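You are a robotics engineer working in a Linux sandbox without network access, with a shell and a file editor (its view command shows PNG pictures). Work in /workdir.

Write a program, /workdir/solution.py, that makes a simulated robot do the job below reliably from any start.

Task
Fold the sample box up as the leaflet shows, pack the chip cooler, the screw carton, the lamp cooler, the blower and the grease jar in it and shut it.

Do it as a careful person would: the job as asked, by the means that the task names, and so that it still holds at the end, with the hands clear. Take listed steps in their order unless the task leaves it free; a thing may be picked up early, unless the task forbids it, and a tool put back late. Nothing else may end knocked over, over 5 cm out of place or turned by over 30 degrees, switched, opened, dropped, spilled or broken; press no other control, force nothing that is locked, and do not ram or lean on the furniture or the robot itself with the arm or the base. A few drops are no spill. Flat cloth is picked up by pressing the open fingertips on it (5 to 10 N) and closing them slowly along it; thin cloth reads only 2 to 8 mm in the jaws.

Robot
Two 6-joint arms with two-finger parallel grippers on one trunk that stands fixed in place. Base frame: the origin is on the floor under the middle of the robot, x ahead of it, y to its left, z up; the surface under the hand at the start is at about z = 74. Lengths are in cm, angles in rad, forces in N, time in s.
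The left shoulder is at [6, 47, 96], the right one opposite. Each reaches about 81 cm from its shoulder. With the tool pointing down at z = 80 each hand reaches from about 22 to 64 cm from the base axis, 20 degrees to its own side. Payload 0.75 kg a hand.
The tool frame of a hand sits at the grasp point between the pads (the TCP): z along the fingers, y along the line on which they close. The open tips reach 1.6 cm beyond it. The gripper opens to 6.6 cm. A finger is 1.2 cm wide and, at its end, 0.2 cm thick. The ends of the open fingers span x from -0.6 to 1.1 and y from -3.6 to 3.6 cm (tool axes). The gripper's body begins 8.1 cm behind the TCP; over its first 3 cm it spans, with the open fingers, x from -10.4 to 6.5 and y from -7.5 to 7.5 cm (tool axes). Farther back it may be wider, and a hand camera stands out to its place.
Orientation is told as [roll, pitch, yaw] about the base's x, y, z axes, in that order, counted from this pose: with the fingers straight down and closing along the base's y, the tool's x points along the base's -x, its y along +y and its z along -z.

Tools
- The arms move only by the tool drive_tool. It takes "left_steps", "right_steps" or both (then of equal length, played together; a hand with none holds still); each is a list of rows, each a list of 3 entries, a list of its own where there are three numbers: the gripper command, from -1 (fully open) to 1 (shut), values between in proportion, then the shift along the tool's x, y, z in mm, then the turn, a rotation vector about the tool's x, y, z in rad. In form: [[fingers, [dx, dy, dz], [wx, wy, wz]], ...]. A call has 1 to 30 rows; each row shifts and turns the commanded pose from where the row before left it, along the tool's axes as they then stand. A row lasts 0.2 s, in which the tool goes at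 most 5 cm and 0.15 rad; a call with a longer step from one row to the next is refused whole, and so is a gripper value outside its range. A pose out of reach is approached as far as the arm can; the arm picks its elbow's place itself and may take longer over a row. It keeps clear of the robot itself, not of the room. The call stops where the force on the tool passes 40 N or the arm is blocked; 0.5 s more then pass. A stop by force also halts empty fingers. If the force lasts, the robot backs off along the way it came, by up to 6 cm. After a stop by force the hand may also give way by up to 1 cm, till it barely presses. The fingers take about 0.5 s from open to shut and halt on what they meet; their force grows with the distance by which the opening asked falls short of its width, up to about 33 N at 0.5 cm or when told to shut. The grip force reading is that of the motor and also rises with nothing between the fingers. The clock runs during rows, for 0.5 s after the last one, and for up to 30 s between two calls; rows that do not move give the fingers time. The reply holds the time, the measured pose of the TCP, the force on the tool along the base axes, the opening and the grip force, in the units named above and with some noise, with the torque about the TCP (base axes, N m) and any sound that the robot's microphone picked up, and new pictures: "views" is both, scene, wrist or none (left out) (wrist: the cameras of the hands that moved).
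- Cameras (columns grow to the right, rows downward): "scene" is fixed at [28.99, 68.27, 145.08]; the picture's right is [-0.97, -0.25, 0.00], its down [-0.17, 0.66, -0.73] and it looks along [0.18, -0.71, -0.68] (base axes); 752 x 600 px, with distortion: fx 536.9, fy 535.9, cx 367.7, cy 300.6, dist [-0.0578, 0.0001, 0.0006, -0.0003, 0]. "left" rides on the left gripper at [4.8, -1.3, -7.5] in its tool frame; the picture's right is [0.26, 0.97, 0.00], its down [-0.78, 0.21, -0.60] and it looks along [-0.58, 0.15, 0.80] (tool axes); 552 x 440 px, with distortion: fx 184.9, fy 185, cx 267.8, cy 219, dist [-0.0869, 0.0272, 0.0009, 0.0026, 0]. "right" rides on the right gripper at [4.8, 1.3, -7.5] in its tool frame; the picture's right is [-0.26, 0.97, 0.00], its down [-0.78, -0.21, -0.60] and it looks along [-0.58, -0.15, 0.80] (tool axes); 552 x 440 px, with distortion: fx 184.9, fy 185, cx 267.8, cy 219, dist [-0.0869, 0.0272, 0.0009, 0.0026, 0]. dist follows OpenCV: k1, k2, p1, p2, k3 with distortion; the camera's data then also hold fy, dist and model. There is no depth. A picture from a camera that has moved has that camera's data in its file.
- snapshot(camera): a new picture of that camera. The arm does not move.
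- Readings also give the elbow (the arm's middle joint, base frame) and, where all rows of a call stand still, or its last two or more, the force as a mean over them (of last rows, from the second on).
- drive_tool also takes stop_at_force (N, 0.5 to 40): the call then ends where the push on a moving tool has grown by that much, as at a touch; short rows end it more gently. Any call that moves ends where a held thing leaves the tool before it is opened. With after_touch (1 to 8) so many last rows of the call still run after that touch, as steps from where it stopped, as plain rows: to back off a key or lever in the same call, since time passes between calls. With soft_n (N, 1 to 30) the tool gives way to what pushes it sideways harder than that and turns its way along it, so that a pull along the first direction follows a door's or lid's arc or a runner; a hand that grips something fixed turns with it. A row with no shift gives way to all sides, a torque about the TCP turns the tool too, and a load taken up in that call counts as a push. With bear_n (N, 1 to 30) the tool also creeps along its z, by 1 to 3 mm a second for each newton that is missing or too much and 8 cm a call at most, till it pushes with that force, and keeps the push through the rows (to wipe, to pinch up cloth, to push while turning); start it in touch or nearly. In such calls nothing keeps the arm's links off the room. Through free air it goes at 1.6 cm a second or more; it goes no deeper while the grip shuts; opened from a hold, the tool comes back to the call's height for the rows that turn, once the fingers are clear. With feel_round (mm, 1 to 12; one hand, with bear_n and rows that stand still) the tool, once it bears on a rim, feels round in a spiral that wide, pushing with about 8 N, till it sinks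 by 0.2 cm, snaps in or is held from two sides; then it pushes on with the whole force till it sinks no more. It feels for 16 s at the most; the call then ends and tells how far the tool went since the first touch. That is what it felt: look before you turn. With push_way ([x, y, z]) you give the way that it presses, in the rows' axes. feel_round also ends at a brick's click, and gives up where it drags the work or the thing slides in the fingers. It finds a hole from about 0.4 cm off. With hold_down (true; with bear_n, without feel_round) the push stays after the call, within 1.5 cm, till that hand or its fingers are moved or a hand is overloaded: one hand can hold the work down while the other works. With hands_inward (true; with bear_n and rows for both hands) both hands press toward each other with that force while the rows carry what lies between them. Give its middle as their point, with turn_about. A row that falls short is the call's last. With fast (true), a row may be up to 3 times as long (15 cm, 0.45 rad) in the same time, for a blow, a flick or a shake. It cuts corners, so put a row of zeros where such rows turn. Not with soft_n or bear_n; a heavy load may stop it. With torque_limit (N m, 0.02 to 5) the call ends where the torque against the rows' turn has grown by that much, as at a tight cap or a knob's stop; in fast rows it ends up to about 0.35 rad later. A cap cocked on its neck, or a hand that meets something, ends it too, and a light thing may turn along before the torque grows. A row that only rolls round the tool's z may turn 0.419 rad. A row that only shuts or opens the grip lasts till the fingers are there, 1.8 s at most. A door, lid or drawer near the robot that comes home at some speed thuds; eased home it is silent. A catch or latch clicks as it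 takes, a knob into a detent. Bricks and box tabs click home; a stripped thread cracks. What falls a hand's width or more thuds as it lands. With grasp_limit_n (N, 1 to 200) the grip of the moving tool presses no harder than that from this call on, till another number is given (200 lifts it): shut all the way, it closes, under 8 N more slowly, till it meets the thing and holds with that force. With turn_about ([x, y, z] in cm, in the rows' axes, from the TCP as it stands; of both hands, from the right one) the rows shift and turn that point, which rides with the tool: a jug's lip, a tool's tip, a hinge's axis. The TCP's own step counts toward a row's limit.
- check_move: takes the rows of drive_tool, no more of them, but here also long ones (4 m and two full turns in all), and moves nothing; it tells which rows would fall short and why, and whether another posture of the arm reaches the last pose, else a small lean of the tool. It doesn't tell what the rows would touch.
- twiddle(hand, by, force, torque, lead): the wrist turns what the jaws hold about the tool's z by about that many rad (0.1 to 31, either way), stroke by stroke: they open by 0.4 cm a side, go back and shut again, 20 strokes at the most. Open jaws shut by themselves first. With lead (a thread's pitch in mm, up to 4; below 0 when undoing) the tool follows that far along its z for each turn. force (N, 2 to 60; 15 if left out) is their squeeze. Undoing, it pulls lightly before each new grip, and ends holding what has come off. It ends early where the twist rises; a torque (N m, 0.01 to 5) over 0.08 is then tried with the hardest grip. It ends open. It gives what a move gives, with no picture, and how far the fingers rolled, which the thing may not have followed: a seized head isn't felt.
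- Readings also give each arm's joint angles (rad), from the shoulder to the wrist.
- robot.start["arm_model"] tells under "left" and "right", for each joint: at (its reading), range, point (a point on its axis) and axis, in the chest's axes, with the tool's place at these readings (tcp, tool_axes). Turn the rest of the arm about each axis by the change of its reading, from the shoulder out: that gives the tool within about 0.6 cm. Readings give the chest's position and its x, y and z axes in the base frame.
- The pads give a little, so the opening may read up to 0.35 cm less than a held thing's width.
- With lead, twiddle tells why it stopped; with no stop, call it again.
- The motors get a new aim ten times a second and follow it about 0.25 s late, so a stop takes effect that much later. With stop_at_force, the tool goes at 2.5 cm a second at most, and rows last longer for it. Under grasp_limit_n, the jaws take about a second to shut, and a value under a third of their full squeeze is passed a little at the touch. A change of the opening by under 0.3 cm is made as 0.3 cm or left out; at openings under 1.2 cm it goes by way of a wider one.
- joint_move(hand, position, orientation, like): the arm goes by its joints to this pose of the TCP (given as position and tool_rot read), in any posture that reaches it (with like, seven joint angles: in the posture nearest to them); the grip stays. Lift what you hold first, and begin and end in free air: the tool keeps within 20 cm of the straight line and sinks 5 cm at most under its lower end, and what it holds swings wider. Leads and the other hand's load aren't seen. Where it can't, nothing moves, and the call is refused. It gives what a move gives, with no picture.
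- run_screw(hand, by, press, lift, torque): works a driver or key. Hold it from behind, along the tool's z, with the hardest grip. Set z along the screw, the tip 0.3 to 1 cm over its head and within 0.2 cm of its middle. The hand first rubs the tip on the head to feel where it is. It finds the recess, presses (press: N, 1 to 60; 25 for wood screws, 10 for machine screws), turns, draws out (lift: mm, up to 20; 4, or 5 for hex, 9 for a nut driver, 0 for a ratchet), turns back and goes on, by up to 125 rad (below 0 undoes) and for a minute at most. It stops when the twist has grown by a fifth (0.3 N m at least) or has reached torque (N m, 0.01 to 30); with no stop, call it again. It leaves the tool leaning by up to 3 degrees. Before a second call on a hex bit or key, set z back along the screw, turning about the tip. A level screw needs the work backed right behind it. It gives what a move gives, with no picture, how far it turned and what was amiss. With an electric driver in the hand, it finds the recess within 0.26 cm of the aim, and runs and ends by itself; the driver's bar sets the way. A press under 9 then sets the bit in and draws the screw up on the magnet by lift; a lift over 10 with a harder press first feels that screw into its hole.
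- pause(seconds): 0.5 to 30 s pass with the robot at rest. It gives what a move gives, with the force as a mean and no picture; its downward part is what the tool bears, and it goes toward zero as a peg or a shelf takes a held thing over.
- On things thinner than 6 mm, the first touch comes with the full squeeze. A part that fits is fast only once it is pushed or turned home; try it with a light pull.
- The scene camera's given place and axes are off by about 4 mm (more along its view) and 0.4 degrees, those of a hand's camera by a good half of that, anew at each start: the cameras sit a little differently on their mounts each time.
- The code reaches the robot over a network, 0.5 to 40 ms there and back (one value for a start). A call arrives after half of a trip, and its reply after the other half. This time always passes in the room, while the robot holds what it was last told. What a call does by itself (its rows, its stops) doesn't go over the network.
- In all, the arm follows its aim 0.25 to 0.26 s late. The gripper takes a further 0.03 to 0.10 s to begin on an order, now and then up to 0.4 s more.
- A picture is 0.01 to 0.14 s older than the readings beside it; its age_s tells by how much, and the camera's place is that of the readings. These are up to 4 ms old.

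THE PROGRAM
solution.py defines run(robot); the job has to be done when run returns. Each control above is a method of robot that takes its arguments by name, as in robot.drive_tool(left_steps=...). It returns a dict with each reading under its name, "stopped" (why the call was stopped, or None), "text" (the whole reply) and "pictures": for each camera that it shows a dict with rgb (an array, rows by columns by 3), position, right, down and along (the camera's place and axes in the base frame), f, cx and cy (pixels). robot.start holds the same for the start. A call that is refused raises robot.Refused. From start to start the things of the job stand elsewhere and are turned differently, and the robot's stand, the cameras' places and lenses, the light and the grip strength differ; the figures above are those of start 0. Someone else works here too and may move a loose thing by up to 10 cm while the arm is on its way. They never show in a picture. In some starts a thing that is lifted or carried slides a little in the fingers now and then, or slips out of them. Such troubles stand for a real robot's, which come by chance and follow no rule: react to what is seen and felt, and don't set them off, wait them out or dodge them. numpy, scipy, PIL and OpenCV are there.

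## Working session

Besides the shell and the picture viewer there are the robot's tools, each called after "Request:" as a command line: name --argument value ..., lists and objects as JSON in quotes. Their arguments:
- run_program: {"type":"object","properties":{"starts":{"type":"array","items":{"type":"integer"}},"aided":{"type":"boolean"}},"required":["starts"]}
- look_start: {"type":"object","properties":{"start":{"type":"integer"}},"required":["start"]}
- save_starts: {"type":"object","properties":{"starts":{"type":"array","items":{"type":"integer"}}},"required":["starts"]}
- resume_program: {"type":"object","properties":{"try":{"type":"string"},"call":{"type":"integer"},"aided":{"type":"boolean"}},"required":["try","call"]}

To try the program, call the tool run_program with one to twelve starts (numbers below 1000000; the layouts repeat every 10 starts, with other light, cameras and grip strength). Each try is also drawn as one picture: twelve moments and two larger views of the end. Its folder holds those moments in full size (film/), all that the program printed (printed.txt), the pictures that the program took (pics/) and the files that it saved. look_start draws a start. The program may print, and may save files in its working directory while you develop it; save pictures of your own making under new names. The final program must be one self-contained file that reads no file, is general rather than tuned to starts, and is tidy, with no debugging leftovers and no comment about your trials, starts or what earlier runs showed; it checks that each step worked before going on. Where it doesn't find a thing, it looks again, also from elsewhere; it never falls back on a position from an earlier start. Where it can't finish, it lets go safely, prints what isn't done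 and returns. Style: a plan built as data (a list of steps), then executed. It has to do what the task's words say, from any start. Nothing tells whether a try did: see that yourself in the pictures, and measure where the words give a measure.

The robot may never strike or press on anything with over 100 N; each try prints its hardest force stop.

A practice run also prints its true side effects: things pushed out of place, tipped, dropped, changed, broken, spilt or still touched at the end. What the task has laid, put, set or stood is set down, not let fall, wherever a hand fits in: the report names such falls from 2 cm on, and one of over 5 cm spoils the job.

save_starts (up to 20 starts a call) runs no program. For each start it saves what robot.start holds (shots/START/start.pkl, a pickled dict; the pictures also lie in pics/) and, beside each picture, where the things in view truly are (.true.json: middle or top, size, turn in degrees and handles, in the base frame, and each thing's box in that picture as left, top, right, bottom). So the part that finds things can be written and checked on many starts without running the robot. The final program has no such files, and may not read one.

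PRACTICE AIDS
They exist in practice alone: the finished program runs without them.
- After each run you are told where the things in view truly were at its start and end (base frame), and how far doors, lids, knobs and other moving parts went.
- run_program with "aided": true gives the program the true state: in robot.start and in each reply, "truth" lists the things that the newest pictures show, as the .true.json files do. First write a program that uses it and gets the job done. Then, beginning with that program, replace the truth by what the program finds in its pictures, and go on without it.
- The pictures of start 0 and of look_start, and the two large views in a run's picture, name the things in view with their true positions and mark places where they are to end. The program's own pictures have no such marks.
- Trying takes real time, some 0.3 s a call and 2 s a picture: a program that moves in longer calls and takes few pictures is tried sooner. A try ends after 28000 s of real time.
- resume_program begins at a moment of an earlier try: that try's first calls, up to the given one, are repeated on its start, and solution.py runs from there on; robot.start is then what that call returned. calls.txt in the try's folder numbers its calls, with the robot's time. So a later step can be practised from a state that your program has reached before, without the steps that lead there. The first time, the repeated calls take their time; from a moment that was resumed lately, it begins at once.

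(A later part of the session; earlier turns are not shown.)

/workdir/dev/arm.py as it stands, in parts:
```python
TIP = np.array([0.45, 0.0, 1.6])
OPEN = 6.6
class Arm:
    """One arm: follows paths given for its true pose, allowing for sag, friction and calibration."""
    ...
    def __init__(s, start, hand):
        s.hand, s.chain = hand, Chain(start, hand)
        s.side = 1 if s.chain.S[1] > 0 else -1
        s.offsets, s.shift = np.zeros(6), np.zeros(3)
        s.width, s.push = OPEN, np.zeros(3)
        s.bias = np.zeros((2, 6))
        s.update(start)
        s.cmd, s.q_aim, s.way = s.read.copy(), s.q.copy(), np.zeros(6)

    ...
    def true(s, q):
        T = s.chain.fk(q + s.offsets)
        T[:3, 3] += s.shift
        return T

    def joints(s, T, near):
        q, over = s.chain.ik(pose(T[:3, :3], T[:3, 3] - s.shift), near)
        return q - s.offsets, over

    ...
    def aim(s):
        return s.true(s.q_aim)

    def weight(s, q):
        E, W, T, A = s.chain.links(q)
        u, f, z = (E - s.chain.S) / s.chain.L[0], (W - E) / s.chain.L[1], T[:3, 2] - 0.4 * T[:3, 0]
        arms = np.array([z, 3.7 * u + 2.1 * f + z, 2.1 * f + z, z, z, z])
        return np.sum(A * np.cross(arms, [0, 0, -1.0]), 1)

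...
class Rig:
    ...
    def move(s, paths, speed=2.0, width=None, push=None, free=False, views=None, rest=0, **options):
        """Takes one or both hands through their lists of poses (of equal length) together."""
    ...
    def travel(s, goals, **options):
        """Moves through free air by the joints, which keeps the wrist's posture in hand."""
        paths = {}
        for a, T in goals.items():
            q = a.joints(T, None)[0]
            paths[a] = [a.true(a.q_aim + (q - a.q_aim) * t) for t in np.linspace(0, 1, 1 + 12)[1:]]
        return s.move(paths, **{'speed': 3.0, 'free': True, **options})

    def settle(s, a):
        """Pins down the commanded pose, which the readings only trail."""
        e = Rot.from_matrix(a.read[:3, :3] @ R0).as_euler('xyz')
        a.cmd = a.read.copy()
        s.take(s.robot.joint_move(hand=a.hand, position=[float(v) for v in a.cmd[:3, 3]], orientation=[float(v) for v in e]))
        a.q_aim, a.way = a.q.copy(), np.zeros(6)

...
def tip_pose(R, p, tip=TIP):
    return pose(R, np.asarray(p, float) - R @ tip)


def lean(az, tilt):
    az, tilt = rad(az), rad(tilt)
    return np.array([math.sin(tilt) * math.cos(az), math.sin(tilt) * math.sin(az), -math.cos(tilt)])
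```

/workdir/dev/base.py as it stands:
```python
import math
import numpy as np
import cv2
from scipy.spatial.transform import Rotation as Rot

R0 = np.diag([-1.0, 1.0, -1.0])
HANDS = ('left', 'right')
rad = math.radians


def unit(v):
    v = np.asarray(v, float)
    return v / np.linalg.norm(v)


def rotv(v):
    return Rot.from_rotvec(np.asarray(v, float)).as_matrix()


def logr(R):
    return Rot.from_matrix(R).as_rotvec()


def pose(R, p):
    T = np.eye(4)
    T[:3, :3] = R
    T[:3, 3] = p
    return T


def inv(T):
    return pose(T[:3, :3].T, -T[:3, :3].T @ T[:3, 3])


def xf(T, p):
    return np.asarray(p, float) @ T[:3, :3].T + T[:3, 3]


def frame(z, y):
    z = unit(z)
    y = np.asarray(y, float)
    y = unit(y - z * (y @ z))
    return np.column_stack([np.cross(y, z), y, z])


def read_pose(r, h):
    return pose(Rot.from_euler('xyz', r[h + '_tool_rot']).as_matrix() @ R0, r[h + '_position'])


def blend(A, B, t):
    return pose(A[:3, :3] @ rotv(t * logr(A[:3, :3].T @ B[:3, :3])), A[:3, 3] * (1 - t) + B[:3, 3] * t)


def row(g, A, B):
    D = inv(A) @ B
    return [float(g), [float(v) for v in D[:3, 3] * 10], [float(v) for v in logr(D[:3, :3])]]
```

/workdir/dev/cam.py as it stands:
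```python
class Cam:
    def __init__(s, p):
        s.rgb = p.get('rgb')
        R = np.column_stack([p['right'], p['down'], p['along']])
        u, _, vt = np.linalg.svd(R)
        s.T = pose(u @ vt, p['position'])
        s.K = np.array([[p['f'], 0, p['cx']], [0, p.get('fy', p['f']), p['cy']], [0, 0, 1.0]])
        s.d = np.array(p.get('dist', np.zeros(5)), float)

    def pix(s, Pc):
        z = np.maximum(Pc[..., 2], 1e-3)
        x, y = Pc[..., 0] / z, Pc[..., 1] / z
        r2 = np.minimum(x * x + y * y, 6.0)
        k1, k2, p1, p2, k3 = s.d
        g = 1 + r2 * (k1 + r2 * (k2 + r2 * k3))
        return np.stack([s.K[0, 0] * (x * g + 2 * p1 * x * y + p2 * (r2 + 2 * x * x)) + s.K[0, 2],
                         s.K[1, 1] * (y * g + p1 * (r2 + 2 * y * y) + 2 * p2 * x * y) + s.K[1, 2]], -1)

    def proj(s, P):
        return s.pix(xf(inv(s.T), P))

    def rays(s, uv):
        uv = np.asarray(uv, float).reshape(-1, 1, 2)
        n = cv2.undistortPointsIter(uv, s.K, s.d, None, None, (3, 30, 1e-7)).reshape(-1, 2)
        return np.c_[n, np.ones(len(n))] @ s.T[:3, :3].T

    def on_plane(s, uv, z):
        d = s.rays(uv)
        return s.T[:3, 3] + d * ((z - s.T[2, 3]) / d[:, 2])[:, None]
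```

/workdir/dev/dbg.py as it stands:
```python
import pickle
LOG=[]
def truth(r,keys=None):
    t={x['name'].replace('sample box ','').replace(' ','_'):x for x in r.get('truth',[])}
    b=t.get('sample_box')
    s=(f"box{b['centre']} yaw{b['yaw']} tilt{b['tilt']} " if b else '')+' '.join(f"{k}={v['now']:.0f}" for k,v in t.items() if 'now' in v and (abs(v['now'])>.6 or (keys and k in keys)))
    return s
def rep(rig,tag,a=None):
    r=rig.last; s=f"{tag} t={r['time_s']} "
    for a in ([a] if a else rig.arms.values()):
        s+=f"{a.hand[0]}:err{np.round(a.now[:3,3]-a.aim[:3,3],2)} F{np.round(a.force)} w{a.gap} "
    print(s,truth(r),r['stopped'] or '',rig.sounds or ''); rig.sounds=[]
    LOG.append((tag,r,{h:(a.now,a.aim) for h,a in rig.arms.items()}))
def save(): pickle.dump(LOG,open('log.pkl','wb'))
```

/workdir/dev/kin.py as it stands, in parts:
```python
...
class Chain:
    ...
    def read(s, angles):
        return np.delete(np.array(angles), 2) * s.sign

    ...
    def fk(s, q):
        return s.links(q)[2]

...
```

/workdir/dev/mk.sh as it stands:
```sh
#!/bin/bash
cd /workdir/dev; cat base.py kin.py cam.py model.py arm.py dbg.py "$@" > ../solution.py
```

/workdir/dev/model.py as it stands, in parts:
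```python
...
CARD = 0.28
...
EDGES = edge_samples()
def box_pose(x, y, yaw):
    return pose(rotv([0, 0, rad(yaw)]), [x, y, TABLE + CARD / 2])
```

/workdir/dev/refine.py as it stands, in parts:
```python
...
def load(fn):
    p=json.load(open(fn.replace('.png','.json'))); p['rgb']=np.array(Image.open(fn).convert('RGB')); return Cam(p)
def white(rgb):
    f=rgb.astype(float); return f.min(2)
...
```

```bash
cd /workdir/dev; cat > an8.py <<'EOF'
for f in ['base','kin','cam','model','arm']: exec(open(f+'.py').read())
import pickle
from scipy.optimize import least_squares
res=pickle.load(open('/tmp/calfit.pkl','rb'))
np.set_printoptions(linewidth=200,suppress=True,precision=2)
def run(use,show=False):
  tot=[]
  for s in res:
    for h in HANDS:
        st=res[s]['start']; a=Arm(st,h); D=[d for d in res[s]['out'] if d['hand']==h and d['n']>60 and d['e']<.3]
        G=[a.weight(d['q']) for d in D]
        sizes=dict(off=6,mt=3,mr=3,sh=3,sr=2,comp=6,back=6,way=6,gain=6,sin=12); keys=[k for k in sizes if k in use]
        pri=dict(off=.05,mt=.3,mr=.005,sh=.3,sr=.005,comp=.01,back=.01,way=.01,gain=.02,sin=.01)
        def un(x):
            p={k:np.zeros(n) for k,n in sizes.items()}; i=0
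            for k in keys: p[k]=x[i:i+sizes[k]]; i+=sizes[k]
            return p
        def err(x):
            p=un(x); E=[]
            for d,g in zip(D,G):
                q=d['q']+p['off']+p['comp']*g+p['back']*np.tanh(g/.05)+p['way']*d['way']+p['gain']*d['q']+p['sin'][:6]*np.sin(d['q'])+p['sin'][6:]*np.cos(d['q'])
                T=a.chain.fk(q); S=a.chain.S
                T=pose(np.eye(3),S+p['sh'])@pose(rotv([*p['sr'],0]),[0,0,0])@pose(np.eye(3),-S)@T
                C=T@d['M']@pose(rotv(p['mr']),p['mt']); Tp=C@inv(d['M'])
                E.append(np.r_[Tp[:3,3]-d['true'][:3,3],np.degrees(logr(Tp[:3,:3]@d['true'][:3,:3].T))])
            return np.array(E)
        f=lambda x:np.r_[(err(x)/[.06,.06,.06,.25,.25,.25]).ravel(),np.concatenate([un(x)[k]/pri[k] for k in keys])]
        o=least_squares(f,np.zeros(sum(sizes[k] for k in keys)),loss='soft_l1'); E=err(o.x); tot.append(np.sqrt((E**2).mean(0)))
        if show:
            p=un(o.x); print(s,h,len(D),'rms',tot[-1]); print('   ',' '.join(f"{k}{p[k]*(1 if k in('mt','sh') else 1000)}" for k in keys))
  print(use,np.mean(tot,0))
run(['off','mt','mr','sh'])
run(['off','mt','mr','sh','comp'])
run(['off','mt','mr','sh','back'])
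run(['off','mt','mr','sh','way'])
run(['off','mt','mr','sh','gain'])
run(['off','mt','mr','sh','comp','back'],True)
EOF
python3 an8.py
```

```text
['off', 'mt', 'mr', 'sh'] [0.06 0.04 0.04 0.15 0.23 0.09]
['off', 'mt', 'mr', 'sh', 'comp'] [0.06 0.04 0.04 0.14 0.23 0.09]
['off', 'mt', 'mr', 'sh', 'back'] [0.06 0.04 0.04 0.15 0.23 0.09]
['off', 'mt', 'mr', 'sh', 'way'] [0.06 0.04 0.04 0.15 0.23 0.09]
['off', 'mt', 'mr', 'sh', 'gain'] [0.06 0.04 0.04 0.14 0.23 0.09]
0 left 20 rms [0.06 0.06 0.05 0.12 0.19 0.14]
    off[-0.58 -0.15 -1.47 10.39 43.62 55.72] mt[-0.04  0.12 -0.22] mr[-6.57 -4.37 -2.01] sh[ 0.76  0.01 -0.16] comp[-0.    0.04  0.44 -2.46 -0.75 -0.19] back[ 0.   -0.01 -0.06  0.87 -0.19  0.54]
0 right 20 rms [0.06 0.04 0.04 0.12 0.17 0.06]
    off[ -8.71   0.13  11.83  14.79  13.46 -10.63] mt[-0.03  0.28  0.18] mr[-0.46  4.53  2.68] sh[0.45 0.13 0.15] comp[ 0.    0.01 -2.25 -0.33 -2.76  0.34] back[ 0.    0.01  0.46 -0.41  0.59  0.56]
1 left 20 rms [0.12 0.05 0.03 0.17 0.51 0.07]
    off[ 12.04 -12.09   7.84 -34.81  35.27  57.5 ] mt[ 0.2   0.45 -0.32] mr[1.73 0.24 0.36] sh[ 0.69  0.05 -0.22] comp[ 0.    1.14 -0.19 -2.53 -1.15  1.76] back[ 0.   -0.47  0.31  1.53  0.1  -0.12]
1 right 19 rms [0.04 0.03 0.03 0.14 0.15 0.07]
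    off[-3.09 -1.5   6.44 11.97 -9.29 12.21] mt[-0.07  0.08  0.41] mr[-0.25  0.71  0.77] sh[-0.08 -0.08  0.15] comp[ 0.    0.81 -2.83 -2.91 -0.04  0.66] back[ 0.   -0.06  0.26  0.54  0.72  0.21]
2 left 22 rms [0.04 0.05 0.05 0.18 0.17 0.13]
    off[  7.77   2.11  -0.26 -17.33  -1.52 -95.29] mt[ 0.15  0.01 -0.27] mr[-1.26  0.92 -0.14] sh[-0.15  0.06  0.04] comp[-0.   -0.32  1.16 -1.98 -1.12  1.93] back[-0.    0.08 -0.01 -0.03  0.53 -0.55]
2 right 22 rms [0.05 0.04 0.04 0.15 0.19 0.06]
    off[-9.62 -8.83  3.67 46.72 -4.34 15.76] mt[-0.05 -0.17 -0.05] mr[1.59 0.64 0.65] sh[-0.02 -0.25 -0.14] comp[-0.    0.5  -1.46  1.72  1.2   0.88] back[ 0.   -0.35  0.15  0.33  0.05  0.42]
['off', 'mt', 'mr', 'sh', 'comp', 'back'] [0.06 0.04 0.04 0.15 0.23 0.09]
```

```bash
cd /workdir/dev; cat > an9.py <<'EOF'
import pickle,numpy as np,cv2
rows=[]
for s in range(3):
    D=pickle.load(open(f'../runs/016_start{s}/cal.pkl','rb'))['data']; row=[]
    for h in ('left','right'):
        ims=[d['pic']['rgb'].min(2) for d in D if d['hand']==h and d['gap']>6]
        m=np.percentile(ims,85,axis=0).astype(np.uint8)
        row.append(cv2.resize(m[140:260,170:380],None,fx=3.5,fy=3.5,interpolation=cv2.INTER_CUBIC))
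        p=[d for d in D if d['hand']==h][0]['pic']; print(h,p['f'],p['cx'],p['cy'])
    rows.append(np.hstack(row))
cv2.imwrite('/tmp/a.png',np.vstack(rows))
EOF
python3 an9.py
```

```text
left 184.9 267.8 219.0
right 184.9 267.8 219.0
left 184.9 267.8 219.0
right 184.9 267.8 219.0
left 184.9 267.8 219.0
right 184.9 267.8 219.0
```

View /tmp/a.png

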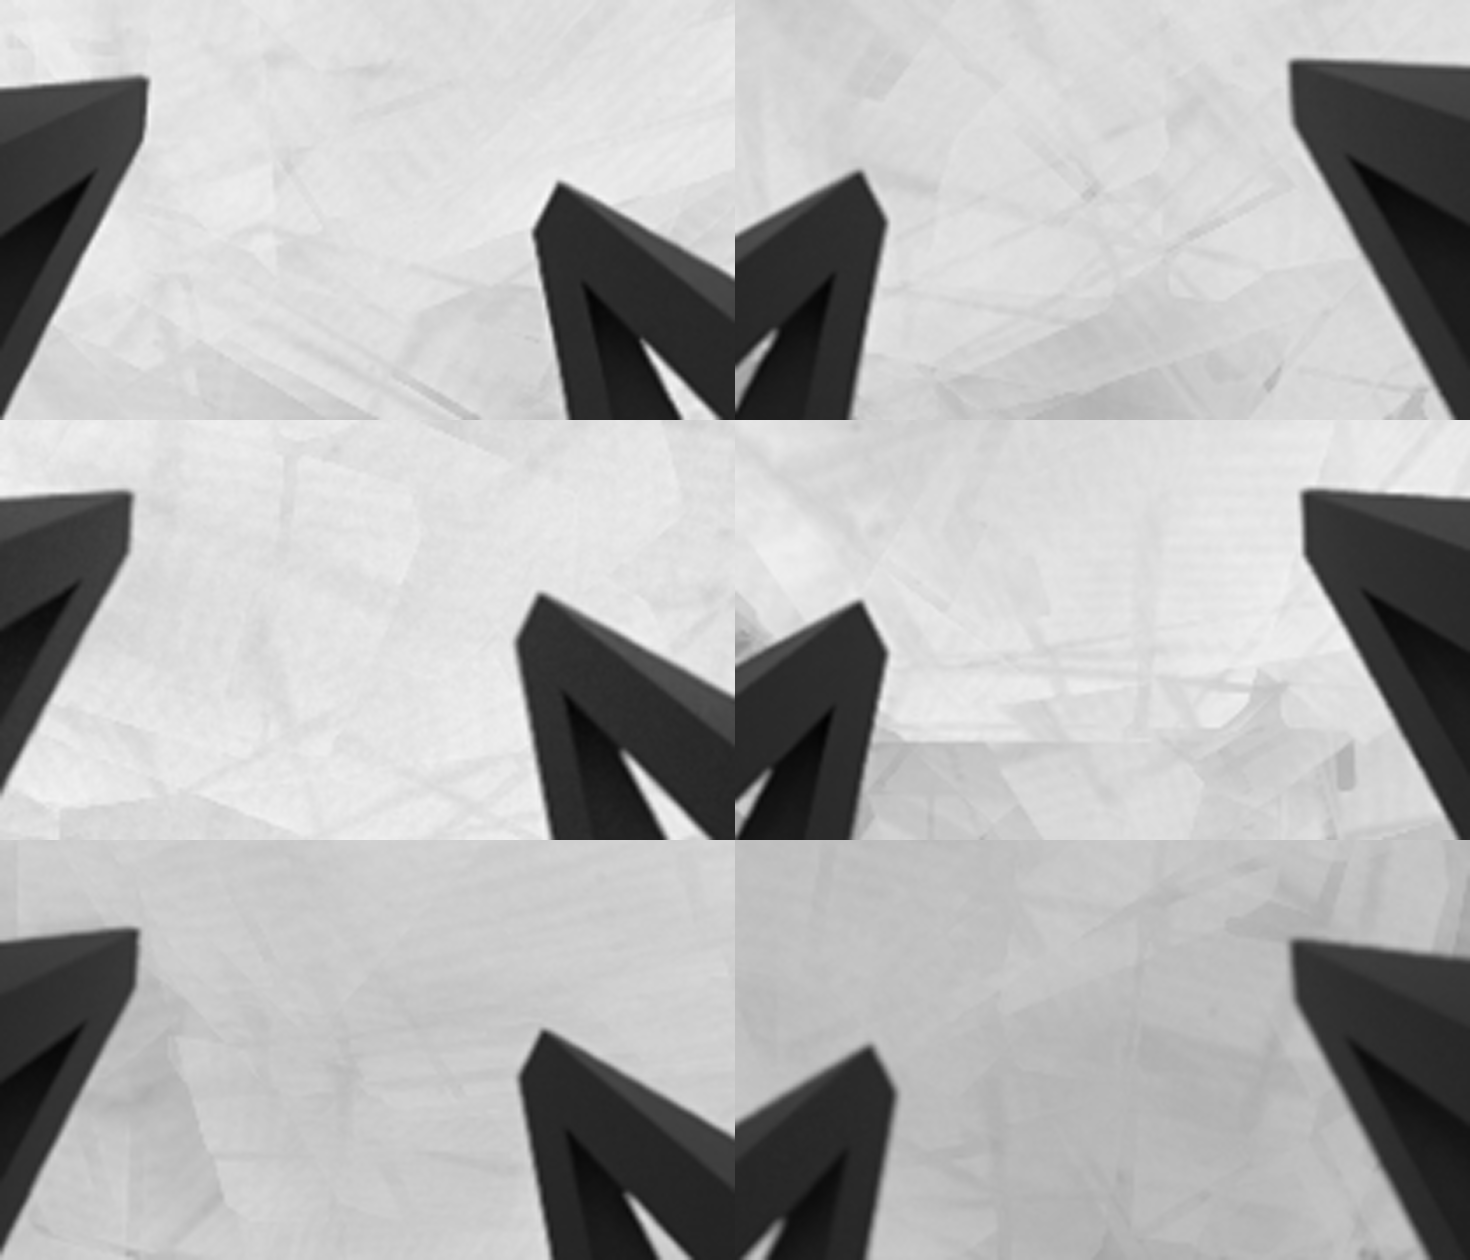

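```bash
cd /workdir/dev; cat > an10.py <<'EOF'
for f in ['base','kin','cam','model','arm']: exec(open(f+'.py').read())
import pickle
from scipy.optimize import least_squares
from scipy.ndimage import map_coordinates
np.set_printoptions(linewidth=200,suppress=True,precision=3)
# silhouette lines of the open fingertips, fitted over all saved starts (mount errors average out)
ims=[]
for s in range(20):
    st=pickle.load(open(f'../shots/{s}/start.pkl','rb'))
    for h in HANDS:
        c=Cam(st['pictures'][h]); ims.append((h,c,inv(read_pose(st,h))@c.T,st[h+'_grip_width']))
def lines(g,w=6.6):
    x0,x1,dy0,dy1,a,b,c=g; P=[];Q=[]
    for sy in (1,-1):
        A=np.array([x0,sy*(w/2+dy0),1.6]); Bq=np.array([x1,sy*(w/2+dy1),1.6])
        for p,q in [(A+[-a*1.6,0,-1.6],A),(A,Bq),(Bq,Bq+np.array([b,sy*c,-1])*1.6)]:
            for t in np.linspace(.2,.8,5): P.append(p+(q-p)*t); Q.append(sy*(q-p))
    return np.array(P),np.array(Q)
g=np.array([.08,.96,0,0.05,.33,.33,.36]); X=np.zeros((len(ims),3))
for rng in (7,5,3,2,2):
    obs=[]
    for (h,c,M,w),x in zip(ims,X):
        W=cv2.GaussianBlur(c.rgb.max(2).astype(float),(0,0),.7); P,Q=lines(g); Mi=inv(M@pose(np.eye(3),x))
        uv=c.pix(xf(Mi,P)); t=c.pix(xf(Mi,P+.01*Q))-uv; n=np.c_[t[:,1],-t[:,0]]; n/=np.linalg.norm(n,axis=1)[:,None]
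        s=np.arange(-rng-2,rng+2.1,.5); S=uv[:,None]+s[None,:,None]*n[:,None]; pr=map_coordinates(W,[S[...,1],S[...,0]],order=1)
        sg=np.sign(pr[:,-1]-pr[:,0]).sum(); gr=(pr[:,6:-2]-pr[:,2:-6])*np.sign(sg); k=np.clip(gr.argmax(1),1,gr.shape[1]-2); a=np.arange(len(k))
        d=(gr[a,k+1]-gr[a,k-1])/(2*(2*gr[a,k]-gr[a,k+1]-gr[a,k-1])+1e-9); off=s[4:-4][k]+.5*np.clip(d,-1,1)
        obs.append((uv+off[:,None]*n,n,gr[a,k]>25))
    def f(v):
        P,_=lines(v[:7]); X=v[7:].reshape(-1,3)
        return np.concatenate([(np.sum((c.pix(xf(inv(M@pose(np.eye(3),x)),P))-t)*n,1)*ok)/.3 for (h,c,M,w),x,(t,n,ok) in zip(ims,X,obs)]+[X.ravel()/.2])
    o=least_squares(f,np.r_[g,X.ravel()],loss='soft_l1'); g=o.x[:7]; X=o.x[7:].reshape(-1,3)
    print(g,np.median(abs(o.fun))*.3,sg,X[0::2].mean(0),X[1::2].mean(0),X.std(0))
print(X[:6])
EOF
python3 an10.py
```

```text
[-0.127  0.891  0.001 -0.016  0.206  0.153  0.989] 0.21755061267110193 30.0 [ 0.02  -0.029 -0.059] [0.02  0.029 0.108] [0.147 0.145 0.276]
[-0.155  0.906  0.009 -0.02   0.185  0.186  0.28 ] 0.17584128575138763 30.0 [ 0.021 -0.041 -0.052] [0.019 0.023 0.12 ] [0.152 0.171 0.277]
[-0.154  0.903  0.01  -0.018  0.186  0.146  0.547] 0.1683653174787099 30.0 [ 0.022 -0.04  -0.053] [0.018 0.025 0.117] [0.153 0.173 0.276]
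[-0.153  0.906  0.01  -0.018  0.186  0.121  0.696] 0.17310168476410162 30.0 [ 0.022 -0.04  -0.053] [0.018 0.024 0.118] [0.153 0.174 0.277]
[-0.154  0.906  0.01  -0.018  0.186  0.126  0.692] 0.17102437667851036 30.0 [ 0.022 -0.041 -0.053] [0.018 0.025 0.118] [0.153 0.174 0.277]
[[ 0.002  0.159 -0.045]
 [ 0.081  0.305  0.285]
 [ 0.092  0.319 -0.274]
 [-0.143  0.037  0.491]
 [ 0.067 -0.114 -0.375]
 [-0.214 -0.328 -0.001]]
```

```bash
cd /workdir/dev; python3 - <<'EOF'
s=open('base.py').read()
s=s.replace("from scipy.spatial.transform import Rotation as Rot","from scipy.ndimage import map_coordinates\nfrom scipy.optimize import least_squares\nfrom scipy.spatial.transform import Rotation as Rot")
s+='''

def nudge(x):
    """A small pose from six numbers: rotation vector, then shift."""
    return pose(rotv(x[:3]), x[3:])


def unnudge(T):
    return np.r_[logr(T[:3, :3]), T[:3, 3]]
'''
open('base.py','w').write(s)
s=open('arm.py').read()
s=s.replace("TIP = np.array([0.45, 0.0, 1.6])","TIP = np.array([0.38, 0.0, 1.6])")
s=s.replace("s.offsets, s.shift = np.zeros(6), np.zeros(3)","s.offsets, s.shift, s.mount = np.zeros(6), np.zeros(3), np.eye(4)")
open('arm.py','w').write(s)
EOF
cat > see.py <<'EOF'
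class View(Cam):
    """A picture with the maps that tell card from table, and the arm's joints when it was taken."""

    def __init__(s, p, arm=None):
        super().__init__(p)
        f = cv2.GaussianBlur(s.rgb.astype(np.float32), (0, 0), 0.7)
        s.white, s.light = f.min(2), f.max(2)
        s.green = np.clip(((f[..., 1] - f[..., 0]) / (f[..., 1] + 10) - 0.12) / 0.12, 0, 1) * np.clip((f[..., 1] - 25) / 15, 0, 1)
        s.card = np.clip((s.white - 70) / 50, 0, 1) * (1 - s.green) - s.green
        s.arm, s.given = arm, s.T.copy()
        if arm:
            s.q, s.gap, s.seat = arm.q.copy(), arm.gap, inv(arm.read) @ s.given

    def sees(s, P):
        Pc = xf(inv(s.T), P)
        uv = s.pix(Pc)
        inside = np.all((uv > 4) & (uv < np.array(s.white.shape[::-1]) - 5), -1)
        return uv, inside & (Pc[..., 2] > 1.5) & (np.hypot(Pc[..., 0], Pc[..., 1]) < 2.2 * Pc[..., 2])

    def normals(s, P, along, out):
        """Pixels of edge points, and the edge's outward normal in the picture."""
        uv = s.proj(P)
        t = s.proj(P + 0.02 * along) - uv
        n = np.c_[t[:, 1], -t[:, 0]] / (np.linalg.norm(t, axis=1)[:, None] + 1e-9)
        return uv, n * np.sign(np.sum(n * (s.proj(P + 0.02 * out) - uv), 1))[:, None]


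def sample(img, uv):
    return map_coordinates(img, [uv[..., 1], uv[..., 0]], order=1, mode='nearest')


def find_steps(img, uv, n, reach, gate=None):
    """Strongest fall of brightness along each normal: its pixel and its height."""
    t = np.arange(-reach - 1, reach + 1.1, 0.5)
    S = uv[:, None] + t[None, :, None] * n[:, None]
    v = sample(img, S)
    fall = v[:, :-4] - v[:, 4:]
    worth = fall if gate is None else fall * sample(gate, S[:, 2:-2] + 2.5 * n[:, None])
    k, i = np.clip(worth.argmax(1), 1, fall.shape[1] - 2), np.arange(len(uv))
    a, b, c = fall[i, k - 1], fall[i, k], fall[i, k + 1]
    off = t[2:-2][k] + 0.5 * np.clip((c - a) / (2 * (2 * b - a - c) + 1e-6), -1, 1)
    return uv + off[:, None] * n, worth[i, k]


CUT = EDGES[EDGES[:, 5] < 0]
FLAT = np.c_[CUT[:, 1:3], np.full(len(CUT), CARD / 2)]
FLAT_OUT = np.c_[CUT[:, 3:5], np.zeros(len(CUT))]
FLAT_ALONG = np.cross([0, 0, 1.0], FLAT_OUT)


def blank_score(view, B, band):
    """How well a flat blank at B has card inside its outline and table outside."""
    total = 0
    for sign in (1, -1):
        uv, ok = view.sees(xf(B, FLAT - sign * band * FLAT_OUT))
        uv = np.rint(uv[ok]).astype(int)
        total += sign * view.card[uv[:, 1], uv[:, 0]].sum()
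    return total


def find_blank(view):
    """The flat blank's place, searched for over the whole table."""
    best = []
    for yaw in range(-60, 61, 5):
        best += [(blank_score(view, box_pose(x, y, yaw), 1.5), x, y, yaw) for x in range(30, 62, 2) for y in range(-20, 26, 2)]
    p = np.array(max(best)[1:], float)
    steps = np.array(list(np.ndindex(5, 5, 5))) - 2.0
    for size in (0.6, 0.25):
        p = max(p + steps * size * [1, 1, 2.5], key=lambda c: blank_score(view, box_pose(*c), 1.5 * size))
    return p


def sight_blank(view, B, turn):
    """The camera's pose against the flat blank and the weight of that measurement, or None."""
    start, pivot = view.T.copy(), pose(np.eye(3), -view.seat[:3, :3].T @ view.seat[:3, 3] if view.arm else [0, 0, 0])
    steps = np.array(list(np.ndindex(7, 7, 7))) / 3 - 1
    for size in (turn, turn / 3):
        T = view.T
        trials = [T @ pivot @ pose(rotv(w * size), [0, 0, 0]) @ inv(pivot) for w in steps]
        view.T = max(trials, key=lambda C: blank_score(view, T @ inv(C) @ B, 0.3 + 8 * size))
    P, along, out = xf(B, FLAT), FLAT_ALONG @ B[:3, :3].T, FLAT_OUT @ B[:3, :3].T
    for reach in (12, 8, 5, 3, 2):
        uv, n = view.normals(P, along, out)
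        hit, height = find_steps(view.white, uv, n, reach, view.green)
        ok, T = (height > 30) & view.sees(P)[1], view.T
        if ok.sum() < 45:
            return None

        def residuals(x):
            miss = np.sum((view.pix(xf(inv(T @ nudge(x)), P[ok])) - hit[ok]) * n[ok], 1)
            return np.r_[miss, unnudge(inv(start) @ T @ nudge(x)) * [10, 10, 10, 0.5, 0.5, 0.5]]
        fit = least_squares(residuals, np.zeros(6), loss='cauchy', f_scale=max(0.5, reach / 5))
        view.T = T @ nudge(fit.x)
    if np.median(np.abs(fit.fun)) > 0.4:
        return None
    spread = np.linalg.inv(fit.jac.T @ fit.jac) + np.diag([0.001] * 3 + [0.03] * 3) ** 2
    return inv(B) @ view.T, np.linalg.cholesky(np.linalg.inv(spread)).T


def finger_outline(gap):
    """Points on the fingertips' outline as a hand's camera sees it, and the way it runs (tool frame)."""
    P, along = [], []
    for side in (1, -1):
        a, b = np.array([-0.154, side * gap / 2, 1.6]), np.array([0.906, side * gap / 2, 1.6])
        for p, q in [(a + [-0.3, 0, -1.6], a), (a, b), (b, b + [0.2, side * 1.1, -1.6])]:
            P += [p + (q - p) * t for t in np.linspace(0.2, 0.8, 5)]
            along += [side * (q - p)] * 5
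    return np.array(P), np.array(along)


def sight_fingers(views):
    """Where the open fingertips' outline lies in a hand's pictures: points, pixels and normals."""
    view, P, along = views[0], *finger_outline(OPEN)
    light = np.percentile([v.light for v in views], 75, axis=0)
    shift = np.zeros(3)
    for reach in (8, 5, 3, 2):
        def pixels(x, Q=P):
            return view.pix(xf(inv(view.seat), Q) - x)
        uv = pixels(shift)
        t = pixels(shift, P + 0.01 * along) - uv
        n = np.c_[-t[:, 1], t[:, 0]] / np.linalg.norm(t, axis=1)[:, None]
        hit, height = find_steps(light, uv, n, reach)
        ok = height > 20
        shift = least_squares(lambda x: np.r_[np.sum((pixels(x) - hit) * n, 1)[ok], x], shift, loss='soft_l1', f_scale=0.5).x
    return P[ok], hit[ok], n[ok]


def calibrate(arms, sights, fingers, place):
    """Fits the blank's place and each arm's joint offsets, shift and camera mount to all sightings."""
    prior = np.array([0.015, 0.015, 0.015, 0.05, 0.05, 0.08, 0.4, 0.4, 0.15, 0.005, 0.005, 0.005, 0.25, 0.25, 0.35])

    def apply(x):
        for a, p in zip(arms, x[3:].reshape(-1, 15) * prior):
            a.offsets, a.shift, a.mount = p[:6], p[6:9], nudge(p[9:])
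        return box_pose(*(place + x[:3]))

    def residuals(x):
        B, out = apply(x), [x[3:]]
        for view, C, weight in sights:
            if view.arm:
                out.append(weight @ unnudge(inv(B @ C) @ view.arm.true(view.q) @ view.seat @ view.arm.mount))
            else:
                out.append(unnudge(inv(view.given) @ B @ C) / [0.007, 0.007, 0.007, 0.4, 0.4, 0.7])
        for view, (P, hit, n) in fingers:
            out.append(np.sum((view.pix(xf(inv(view.seat @ view.arm.mount), P)) - hit) * n, 1) / 0.8)
        return np.concatenate(out)
    x = least_squares(residuals, np.zeros(3 + 15 * len(arms)), diff_step=None, x_scale=1.0).x
    x = least_squares(residuals, x, loss='soft_l1', f_scale=2.0).x
    apply(x)
    return place + x[:3]
EOF
cat > an11.py <<'EOF'
for f in ['base','kin','cam','model','arm','see']: exec(open(f+'.py').read())
import pickle,time,json
np.set_printoptions(linewidth=200,suppress=True,precision=2)
for s in range(20):
    st=pickle.load(open(f'../shots/{s}/start.pkl','rb')); b=json.load(open(f'../shots/{s}/pics/000_scene.true.json'))['things'][0]
    t=time.time(); v=View(st['pictures']['scene']); p=find_blank(v); sc=blank_score(v,box_pose(*p),.4); r=sight_blank(v,box_pose(*p),.005)
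    print(s,p-[*b['centre'][:2],b['yaw']],round(sc),r is not None,round(time.time()-t,1),end=' | ')
print()
for s in range(3):
    D=pickle.load(open(f'../runs/016_start{s}/cal.pkl','rb')); st=D['start']
    arms={h:Arm(st,h) for h in HANDS}; v=View(D['scene']); place=find_blank(v); S=[(v,*sight_blank(v,box_pose(*place),.005))]; V={h:[] for h in HANDS}
    for d in D['data']:
        a=arms[d['hand']]; a.q,a.read,a.gap=d['q'],d['read'],d['gap']; v=View(d['pic'],a); r=sight_blank(v,box_pose(*place),.1)
        if r: S.append((v,*r))
        if a.gap>6.5: V[a.hand].append(v)
    print(s,len(S)); ref=None
    for sub in (1,3,5):
        Fg=[(V[h][0],sight_fingers(V[h][::sub])) for h in HANDS]
        t=time.time(); p=calibrate(list(arms.values()),S[:1]+S[1::sub],Fg,place); B=box_pose(*p)
        E=np.array([unnudge(inv(B@C)@v.arm.true(v.q)@v.seat@v.arm.mount) for v,C,w in S[1:]])
        tips=np.array([xf(inv(B)@v.arm.true(v.q),TIP) for v,C,w in S[1:]]); ref=tips if ref is None else ref
        print('  ',sub,p,D['box']['centre'],'rms',np.degrees(E[:,:3].std(0)),E[:,3:].std(0),'tip max',abs(tips-ref).max(0),round(time.time()-t,1))
        if sub==1:
            for a in arms.values(): print('     ',a.offsets*1000,a.shift,unnudge(a.mount)*[1e3,1e3,1e3,1,1,1],len(Fg[0][1][0]))
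EOF
python3 an11.py
```

```text
0 [ 0.45 -0.45  0.12] 514 True 1.5 | 1 [-0.85  0.35 -0.38] 526 True 1.5 | 2 [ 0.85 -0.25  0.  ] 541 True 1.5 | 3 [-0.35 -0.75 -0.38] 404 True 1.6 | 4 [-0.15  0.4   0.5 ] 497 True 1.6 | 5 [-0.65 -0.1   0.38] 546 True 1.6 | 6 [ 0.35  0.   -0.5 ] 498 True 1.6 | 7 [0.3  0.45 0.12] 560 True 1.6 | 8 [ 0.55 -0.2  -0.5 ] 468 True 1.6 | 9 [0.25 0.9  0.  ] 484 True 1.6 | 10 [-0.7   0.6   0.12] 413 True 1.6 | 11 [-0.25  0.8  -0.12] 481 True 1.6 | 12 [-0.95 -0.85  0.  ] 490 True 1.6 | 13 [-0.35  0.05 -0.38] 513 True 1.6 | 14 [-1.2   0.75  0.5 ] 516 True 1.6 | 15 [-0.2   1.1   0.38] 505 True 1.6 | 16 [1.15 0.7  0.12] 426 True 1.6 | 17 [-0.3   0.45  0.12] 454 True 1.6 | 18 [-0.15  0.25  0.12] 514 True 1.6 | 19 [1.15 0.05 0.62] 387 True 1.6 | 
0 45
   1 [40.81  3.31  4.01] [41.3, 3.5, 74.1] rms [0.26 0.28 0.37] [0.19 0.09 0.07] tip max [0. 0. 0.] 1.0
      [-2.4   0.51 -0.14  9.35 42.84 61.3 ] [ 0.36 -0.14 -0.06] [-8.   -3.15 -8.77  0.05  0.02 -0.19] 30
      [ -8.25   0.98   7.64  16.44  13.   -16.09] [ 0.03 -0.11  0.21] [-0.91  2.73  7.84 -0.06  0.3   0.23] 30
   3 [40.86  3.33  4.06] [41.3, 3.5, 74.1] rms [0.25 0.28 0.35] [0.22 0.1  0.08] tip max [0.09 0.04 0.04] 0.4
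   5 [40.84  3.26  4.05] [41.3, 3.5, 74.1] rms [0.28 0.25 0.35] [0.19 0.12 0.1 ] tip max [0.15 0.14 0.07] 0.3
1 43
   1 [41.71  3.83 13.01] [42.0, 3.9, 74.1] rms [0.21 0.37 0.16] [0.14 0.06 0.08] tip max [0. 0. 0.] 1.0
      [ 13.02  -2.82   4.47 -35.38  34.84  60.7 ] [ 0.35 -0.01 -0.03] [ 1.54  0.46 -2.5   0.23  0.41 -0.25] 30
      [-2.07  3.94 -1.36 12.38 -8.81 14.12] [-0.35 -0.24  0.23] [-1.09  1.74  0.03 -0.1   0.02  0.47] 30
   3 [41.7   3.81 12.99] [42.0, 3.9, 74.1] rms [0.22 0.39 0.19] [0.15 0.07 0.08] tip max [0.07 0.03 0.09] 0.4
   5 [41.65  3.82 12.97] [42.0, 3.9, 74.1] rms [0.23 0.39 0.18] [0.16 0.07 0.09] tip max [0.06 0.16 0.07] 0.3
2 45
   1 [45.6   3.9  -0.03] [45.5, 3.9, 74.1] rms [0.19 0.19 0.1 ] [0.11 0.07 0.06] tip max [0. 0. 0.] 1.0
      [  9.7   -2.14   6.72 -18.44  -1.67 -89.8 ] [ 0.06 -0.08  0.06] [-2.76  2.36 -2.15  0.13 -0.07 -0.32] 30
      [-9.15  0.14 -7.06 46.26 -4.21  8.77] [-0.06 -0.42  0.01] [ 0.12 -2.83  7.95 -0.12 -0.23 -0.01] 30
   3 [45.58  3.93 -0.03] [45.5, 3.9, 74.1] rms [0.2  0.21 0.1 ] [0.14 0.08 0.08] tip max [0.05 0.05 0.02] 0.4
   5 [45.67  3.95  0.02] [45.5, 3.9, 74.1] rms [0.23 0.26 0.17] [0.18 0.1  0.1 ] tip max [0.14 0.13 0.08] 0.3
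```

```bash
cd /workdir/dev; sed -i 's/arm.py dbg.py/arm.py see.py dbg.py/' mk.sh; cat >> dbg.py <<'EOF'
def setup0(robot):
    rig=Rig(robot); L,R=rig.left,rig.right
    rig.settle(L); rig.settle(R)
    L.offsets=np.array([-2.4,.51,-.14,9.35,42.84,61.3])/1e3; L.shift=np.array([.36,-.14,-.06]); L.mount=nudge(np.array([-8e-3,-3.15e-3,-8.77e-3,.05,.02,-.19]))
    R.offsets=np.array([-8.25,.98,7.64,16.44,13,-16.09])/1e3; R.shift=np.array([.03,-.11,.21]); R.mount=nudge(np.array([-.91e-3,2.73e-3,7.84e-3,-.06,.3,.23]))
    return rig,L,R,box_pose(40.81,3.31,4.01)
def tips(a,B):
    T=inv(B)@a.now
    return ' '.join(str(np.round(min((xf(T,[x,s*a.gap/2,1.6]) for x in(-.15,.9)),key=lambda p:p[2]),2)) for s in(-1,1))
EOF
cat > e9.py <<'EOF'
def run(robot):
    rig,L,R,B=setup0(robot); Rb=B[:3,:3]
    for a,sx,y,ty in ((L,1,5,28),(R,-1,-5,5)):
        def G(x,z,phi,w):
            t=ty*(1-max(phi,0)/60)
            Rt=Rb@rotv([0,-rad(phi)*sx,0])@frame(lean(-90*a.side,t),[a.side,0,0])
            return tip_pose(Rt,xf(B,[x*sx,y,z]),np.array([0.9 if Rt[2,0]<0 else -.15,-w/2*sx*a.side,1.6]))
        print(a.joints(G(9.2,0,0,6.6),None),a.joints(G(9.2,0,45,6.6),None))
        def rp(t): rep(rig,t,a); print('    ',tips(a,B),rig.last[a.hand+'_grip_force'])
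        rig.travel({a:G(9.2,10,-2.5,6.6)},width=OPEN,grasp_limit_n=200)
        rig.move({a:G(9.2,1.5,-2.5,6.6)},free=True); rp('over')
        for z in (.5,.14):
            rig.move({a:G(9.2,z,-2.5,6.6)},speed=.4); rp(f'z{z}')
        rig.move({a:G(9.2,.1,-2.5,6.6)},push={a:[0,0,-15]},views='wrist'); rp('press')
        rig.move({a:G(9.2,.1,-2.5,5.8)},width=5.8,views='wrist'); rp('w')
        for phi in (2,6,10,20,30,40,48):
            rig.move({a:G(9.2,0.1,phi,5.7)},width=0,speed=.8,grasp_limit_n=6,views='both' if phi in (10,48) else None); rp(f'phi{phi}')
            if a.gap<4.5: break
        rig.move({a:a.aim},width=6.6); rp('open')
        rig.move({a:pose(a.aim[:3,:3],a.aim[:3,3]+[0,0,8])},push={a:[0,0,0]},views='both'); rp('up')
        rig.travel({a:tip_pose(frame(lean(0,0),[0,1,0]),[38,35*a.side,95])}); rp('away')
    save()
EOF
./mk.sh e9.py
```

```text
(no output)
```

Request:
run_program --starts '[0]' --aided true

```text
start 0: the program ran to its end; ended at 46 s after 27 calls; force stops 0; side effects: none; picture: runs/017_start0/film.png
truly, at the start (base frame, cm): sample box middle [41.3, 3.5, 74.1], turned 4.0 degrees; chip cooler middle [34.8, -24.4, 75.2], turned -83.0 degrees; sample box inside top [41.3, 3.7, 74.3], turned 4.0 degrees; screw carton middle [39.9, -33.1, 75.1], turned -101.0 degrees; lamp cooler middle [47.6, -24.3, 75.2], turned -84.0 degrees; blower middle [55.8, -20.5, 75.0], turned -103.0 degrees; grease jar middle [53.2, -37.1, 75.4], turned -64.0 degrees; sample box left side middle [28.6, 2.6, 74.1], turned to 0.0 degrees (shut 90.0, open 0.0); sample box front wall middle [42.1, -7.7, 74.1], turned to -0.0 degrees (shut 90.0, open 0.0); sample box left front ear middle [29.4, -8.6, 74.1], turned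 to -0.0 degrees (shut 90.0, open 0.0); sample box back wall middle [40.6, 14.7, 74.1], turned to -0.0 degrees (shut 90.0, open 0.0); sample box left back ear middle [27.9, 13.8, 74.1], turned to 0.0 degrees (shut 90.0, open 0.0); sample box wall top middle [42.3, -10.6, 74.1], turned to -0.0 degrees (shut 90.0, open 0.0); sample box inner wall middle [42.5, -13.4, 74.1], turned to -0.0 degrees (shut 90.0, open 0.0); sample box right side middle [54.0, 4.4, 74.1], turned to 0.0 degrees (shut 90.0, open 0.0); sample box right front ear middle [54.8, -6.9, 74.1], turned to -0.0 degrees (shut 90.0, open 0.0)
truly, at the end (base frame, cm): sample box middle [41.2, 3.7, 74.2], turned 4.0 degrees; chip cooler middle [34.8, -24.4, 75.2], turned -83.0 degrees; sample box inside top [41.2, 3.8, 74.3], turned 4.0 degrees; screw carton middle [39.9, -33.1, 75.1], turned -101.0 degrees; lamp cooler middle [47.6, -24.3, 75.2], turned -84.0 degrees; blower middle [55.8, -20.5, 75.0], turned -103.0 degrees; grease jar middle [53.2, -37.1, 75.4], turned -64.0 degrees; sample box lid flap middle [38.8, 35.8, 74.1], turned to 0.0 degrees (shut 90.0, open 0.0); sample box lid middle [39.6, 25.5, 74.2], turned to -0.0 degrees (shut 90.0, open 0.0); sample box left lid wing middle [27.9, 25.0, 74.2], turned to 0.0 degrees (shut 90.0, open 0.0); sample box right lid wing middle [51.2, 26.7, 74.2], turned to 0.0 degrees (shut 90.0, open 0.0); sample box back wall middle [40.4, 14.9, 74.2], turned to 0.0 degrees (shut 90.0, open 0.0); sample box inner wall middle [42.5, -13.2, 74.2], turned to -0.0 degrees (shut 90.0, open 0.0); sample box left back ear middle [27.7, 13.9, 74.4], turned to 0.0 degrees (shut 90.0, open 0.0); sample box right back ear middle [53.0, 15.8, 74.2], turned to 0.0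 degrees (shut 90.0, open 0.0); sample box wall top middle [42.3, -10.4, 74.2], turned to 0.0 degrees (shut 90.0, open 0.0)
truly, parts that move: sample box left side turns from 90 (shut) to 0 (open) degrees: 0 at the start, 0 to 22.7 on the way, 5.3 at the end; sample box front wall turns from 90 (shut) to 0 (open) degrees: -0 at the start, -0 to 0.1 on the way, 0.1 at the end; sample box left front ear turns from 90 (shut) to 0 (open) degrees: -0 at the start, -0 to -0 on the way, 0 at the end; sample box back wall turns from 90 (shut) to 0 (open) degrees: -0 at the start, -0 to -0 on the way, 0 at the end; sample box left back ear turns from 90 (shut) to 0 (open) degrees: 0 at the start, 0 to 0 on the way, 0 at the end; sample box wall top turns from 90 (shut) to 0 (open) degrees: -0 at the start, -0 to -0 on the way, 0 at the end; sample box inner wall turns from 90 (shut) to 0 (open) degrees: -0 at the start, -0 to -0 on the way, -0 at the end; sample box right side turns from 90 (shut) to 0 (open) degrees: 0 at the start, 0 to 0.4 on the way, 0 at the end

away t=20.9 l:err[ 0.05  0.   -0.02] F[12. -5.  1.] w6.6  box[41.1, 3.7, 74.1] yaw4.0 tilt0   
     [-1.3  28.57 20.83] [-0.8  35.15 20.85] 0.0
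(array([ 1.09828232,  0.76639399,  1.4373708 ,  0.04400643,  0.84269879,
       -0.5726247 ]), np.float64(-11.434149757813017)) (array([ 0.87939113,  1.38167707,  0.32205079,  0.58187116,  1.93872099,
       -0.66831691]), np.float64(-0.13529391668899393))
over t=27.7 r:err[-0.04 -0.05 -0.04] F[2. 4. 4.] w6.6  box[41.1, 3.7, 74.1] yaw4.0 tilt0   
     [-9.24 -5.04  1.47] [-15.83  -5.06   1.17] 0.1
z0.5 t=28.8 r:err[-0.08 -0.06 -0.16] F[2. 2. 4.] w6.6  box[41.1, 3.7, 74.1] yaw4.0 tilt0   
     [-9.28 -5.04  0.34] [-15.87  -5.07   0.05] 0.0
z0.14 t=29.5 r:err[-0.06 -0.04  0.05] F[0. 1. 9.] w6.6  box[41.1, 3.7, 74.1] yaw4.0 tilt0   
     [-9.25 -5.02  0.19] [-15.85  -5.05  -0.1 ] 0.1
press t=30.2 r:err[-0.08 -0.03  0.07] F[ 5.  7. 21.] w6.6  box[41.1, 3.7, 74.2] yaw4.0 tilt0   
     [-9.27 -5.01  0.17] [-15.87  -5.04  -0.12] 0.0
w t=31.5 r:err[-0.24 -0.08  0.09] F[-4. -8. 20.] w5.92  box[41.1, 3.7, 74.1] yaw4.0 tilt0   
     [-9.38 -5.04  0.2 ] [-15.29  -5.12  -0.06] 5.0
phi2 t=32.4 r:err[-0.29 -0.11  0.04] F[ -9. -13.  21.] w5.92  box[41.1, 3.7, 74.1] yaw4.0 tilt0 left_side=5  
     [-9.36 -5.05  0.18] [-15.28  -5.14   0.32] 4.8
phi6 t=33.3 r:err[-0.29 -0.13  0.05] F[-12. -13.  20.] w5.92  box[41.1, 3.7, 74.1] yaw4.0 tilt0 left_side=9  
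     [-9.35 -5.07  0.18] [-15.24  -5.18   0.72] 3.9
phi10 t=34.7 r:err[-0.28 -0.12  0.04] F[-14. -14.  20.] w5.88  box[41.1, 3.7, 74.1] yaw4.0 tilt0 left_side=13  
     [-9.34 -5.08  0.19] [-15.15  -5.19   1.1 ] 6.9
phi20 t=35.9 r:err[-0.33 -0.14  0.  ] F[-19. -14.  25.] w5.8  box[41.1, 3.7, 74.1] yaw4.0 tilt0 left_side=23  
     [-9.34 -5.11  0.22] [-14.88  -5.24   1.94] 3.8
phi30 t=37.5 r:err[ 0.76 -0.24 -0.58] F[-12.  -6.  17.] w3.08  box[41.1, 3.7, 74.2] yaw4.0 tilt0 left_side=5  
     [-9.38 -5.32  0.25] [-12.16  -5.41   1.57] 0.1
SHORT ["row 1 (row 1: the arm can't take that pose from this posture; short by 0.0 cm and 0.07 rad)"]
open t=39.8 r:err[0. 0. 0.] F[-2. -4.  9.] w6.56  box[41.2, 3.7, 74.1] yaw4.0 tilt0 left_side=5  
     [-8.27 -4.87  0.24] [-14.16  -5.1    3.12] 0.0
up t=41.1 r:err[-0.05 -0.07 -0.18] F[-3. -4. -7.] w6.6  box[41.2, 3.7, 74.2] yaw4.0 tilt0 left_side=5  
     [-8.28 -4.94  8.07] [-14.23  -5.18  10.93] 0.1
away t=46.4 r:err[ 0.17  0.02 -0.11] F[12.  6.  2.] w6.6  box[41.2, 3.7, 74.2] yaw4.0 tilt0   
     [ -6.04 -41.28  20.76] [ -5.62 -34.7   20.74] 0.0
```

```bash
cd /workdir; head -24 runs/017_start0/printed.txt
```

```text
(array([-0.5510947 ,  0.95243241,  1.1356269 , -0.55227647,  0.78685273,
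        1.2128044 ]), np.float64(-6.561915090461618)) (array([-0.88344763,  0.81576303,  1.50471592,  1.23615848,  0.51668311,
       -0.41438571]), np.float64(-12.511113786135411))
over t=8.3 l:err[-0.11  0.17 -0.2 ] F[-3.  2.  4.] w6.6  box[41.3, 3.5, 74.1] yaw4.0 tilt0   
     [9.09 5.17 1.32] [15.69  5.2   1.  ] 0.1
z0.5 t=9.4 l:err[0.13 0.04 0.07] F[-17.  10.   5.] w6.6  box[41.3, 3.5, 74.1] yaw4.0 tilt0   
     [9.33 5.03 0.57] [15.92  5.04  0.28] 0.1
z0.14 t=10.2 l:err[0.16 0.06 0.03] F[-16.  10.   5.] w6.6  box[41.3, 3.5, 74.1] yaw4.0 tilt0   
     [9.36 5.04 0.17] [15.95  5.07 -0.12] 0.0
press t=11.1 l:err[0.14 0.15 0.03] F[ 17. -16.  17.] w6.56  box[41.3, 3.5, 74.1] yaw4.0 tilt0   
     [9.42 5.25 0.04] [15.98  5.15 -0.07] 0.1
w t=11.8 l:err[0.06 0.81 0.12] F[ 21. -14.   7.] w5.84  box[41.2, 3.6, 74.1] yaw4.0 tilt0   
     [9.38 5.99 0.1 ] [15.22  5.81  0.09] 2.3
phi2 t=13.3 l:err[-0.58  0.94 -0.  ] F[-3. -2. 14.] w3.92  box[41.2, 3.7, 74.1] yaw4.0 tilt0   
     [9.62 6.2  0.1 ] [13.53  5.99  0.32] 3.1
open t=14.2 l:err[-0.15  1.27  0.12] F[ 5. -4.  7.] w6.56  box[41.1, 3.7, 74.1] yaw4.0 tilt0   
     [8.78 6.54 0.13] [15.32  6.23  0.54] 0.0
up t=15.5 l:err[-0.    0.19  0.05] F[-2.  1. -8.] w6.6  box[41.1, 3.7, 74.1] yaw4.0 tilt0   
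     [8.77 5.21 8.12] [15.37  5.18  8.38] 0.2
away t=20.9 l:err[ 0.05  0.   -0.02] F[12. -5.  1.] w6.6  box[41.1, 3.7, 74.1] yaw4.0 tilt0   
     [-1.3  28.57 20.83] [-0.8  35.15 20.85] 0.0
(array([ 1.09828232,  0.76639399,  1.4373708 ,  0.04400643,  0.84269879,
       -0.5726247 ]), np.float64(-11.434149757813017)) (array([ 0.87939113,  1.38167707,  0.32205079,  0.58187116,  1.93872099,
       -0.66831691]), np.float64(-0.13529391668899393))
```

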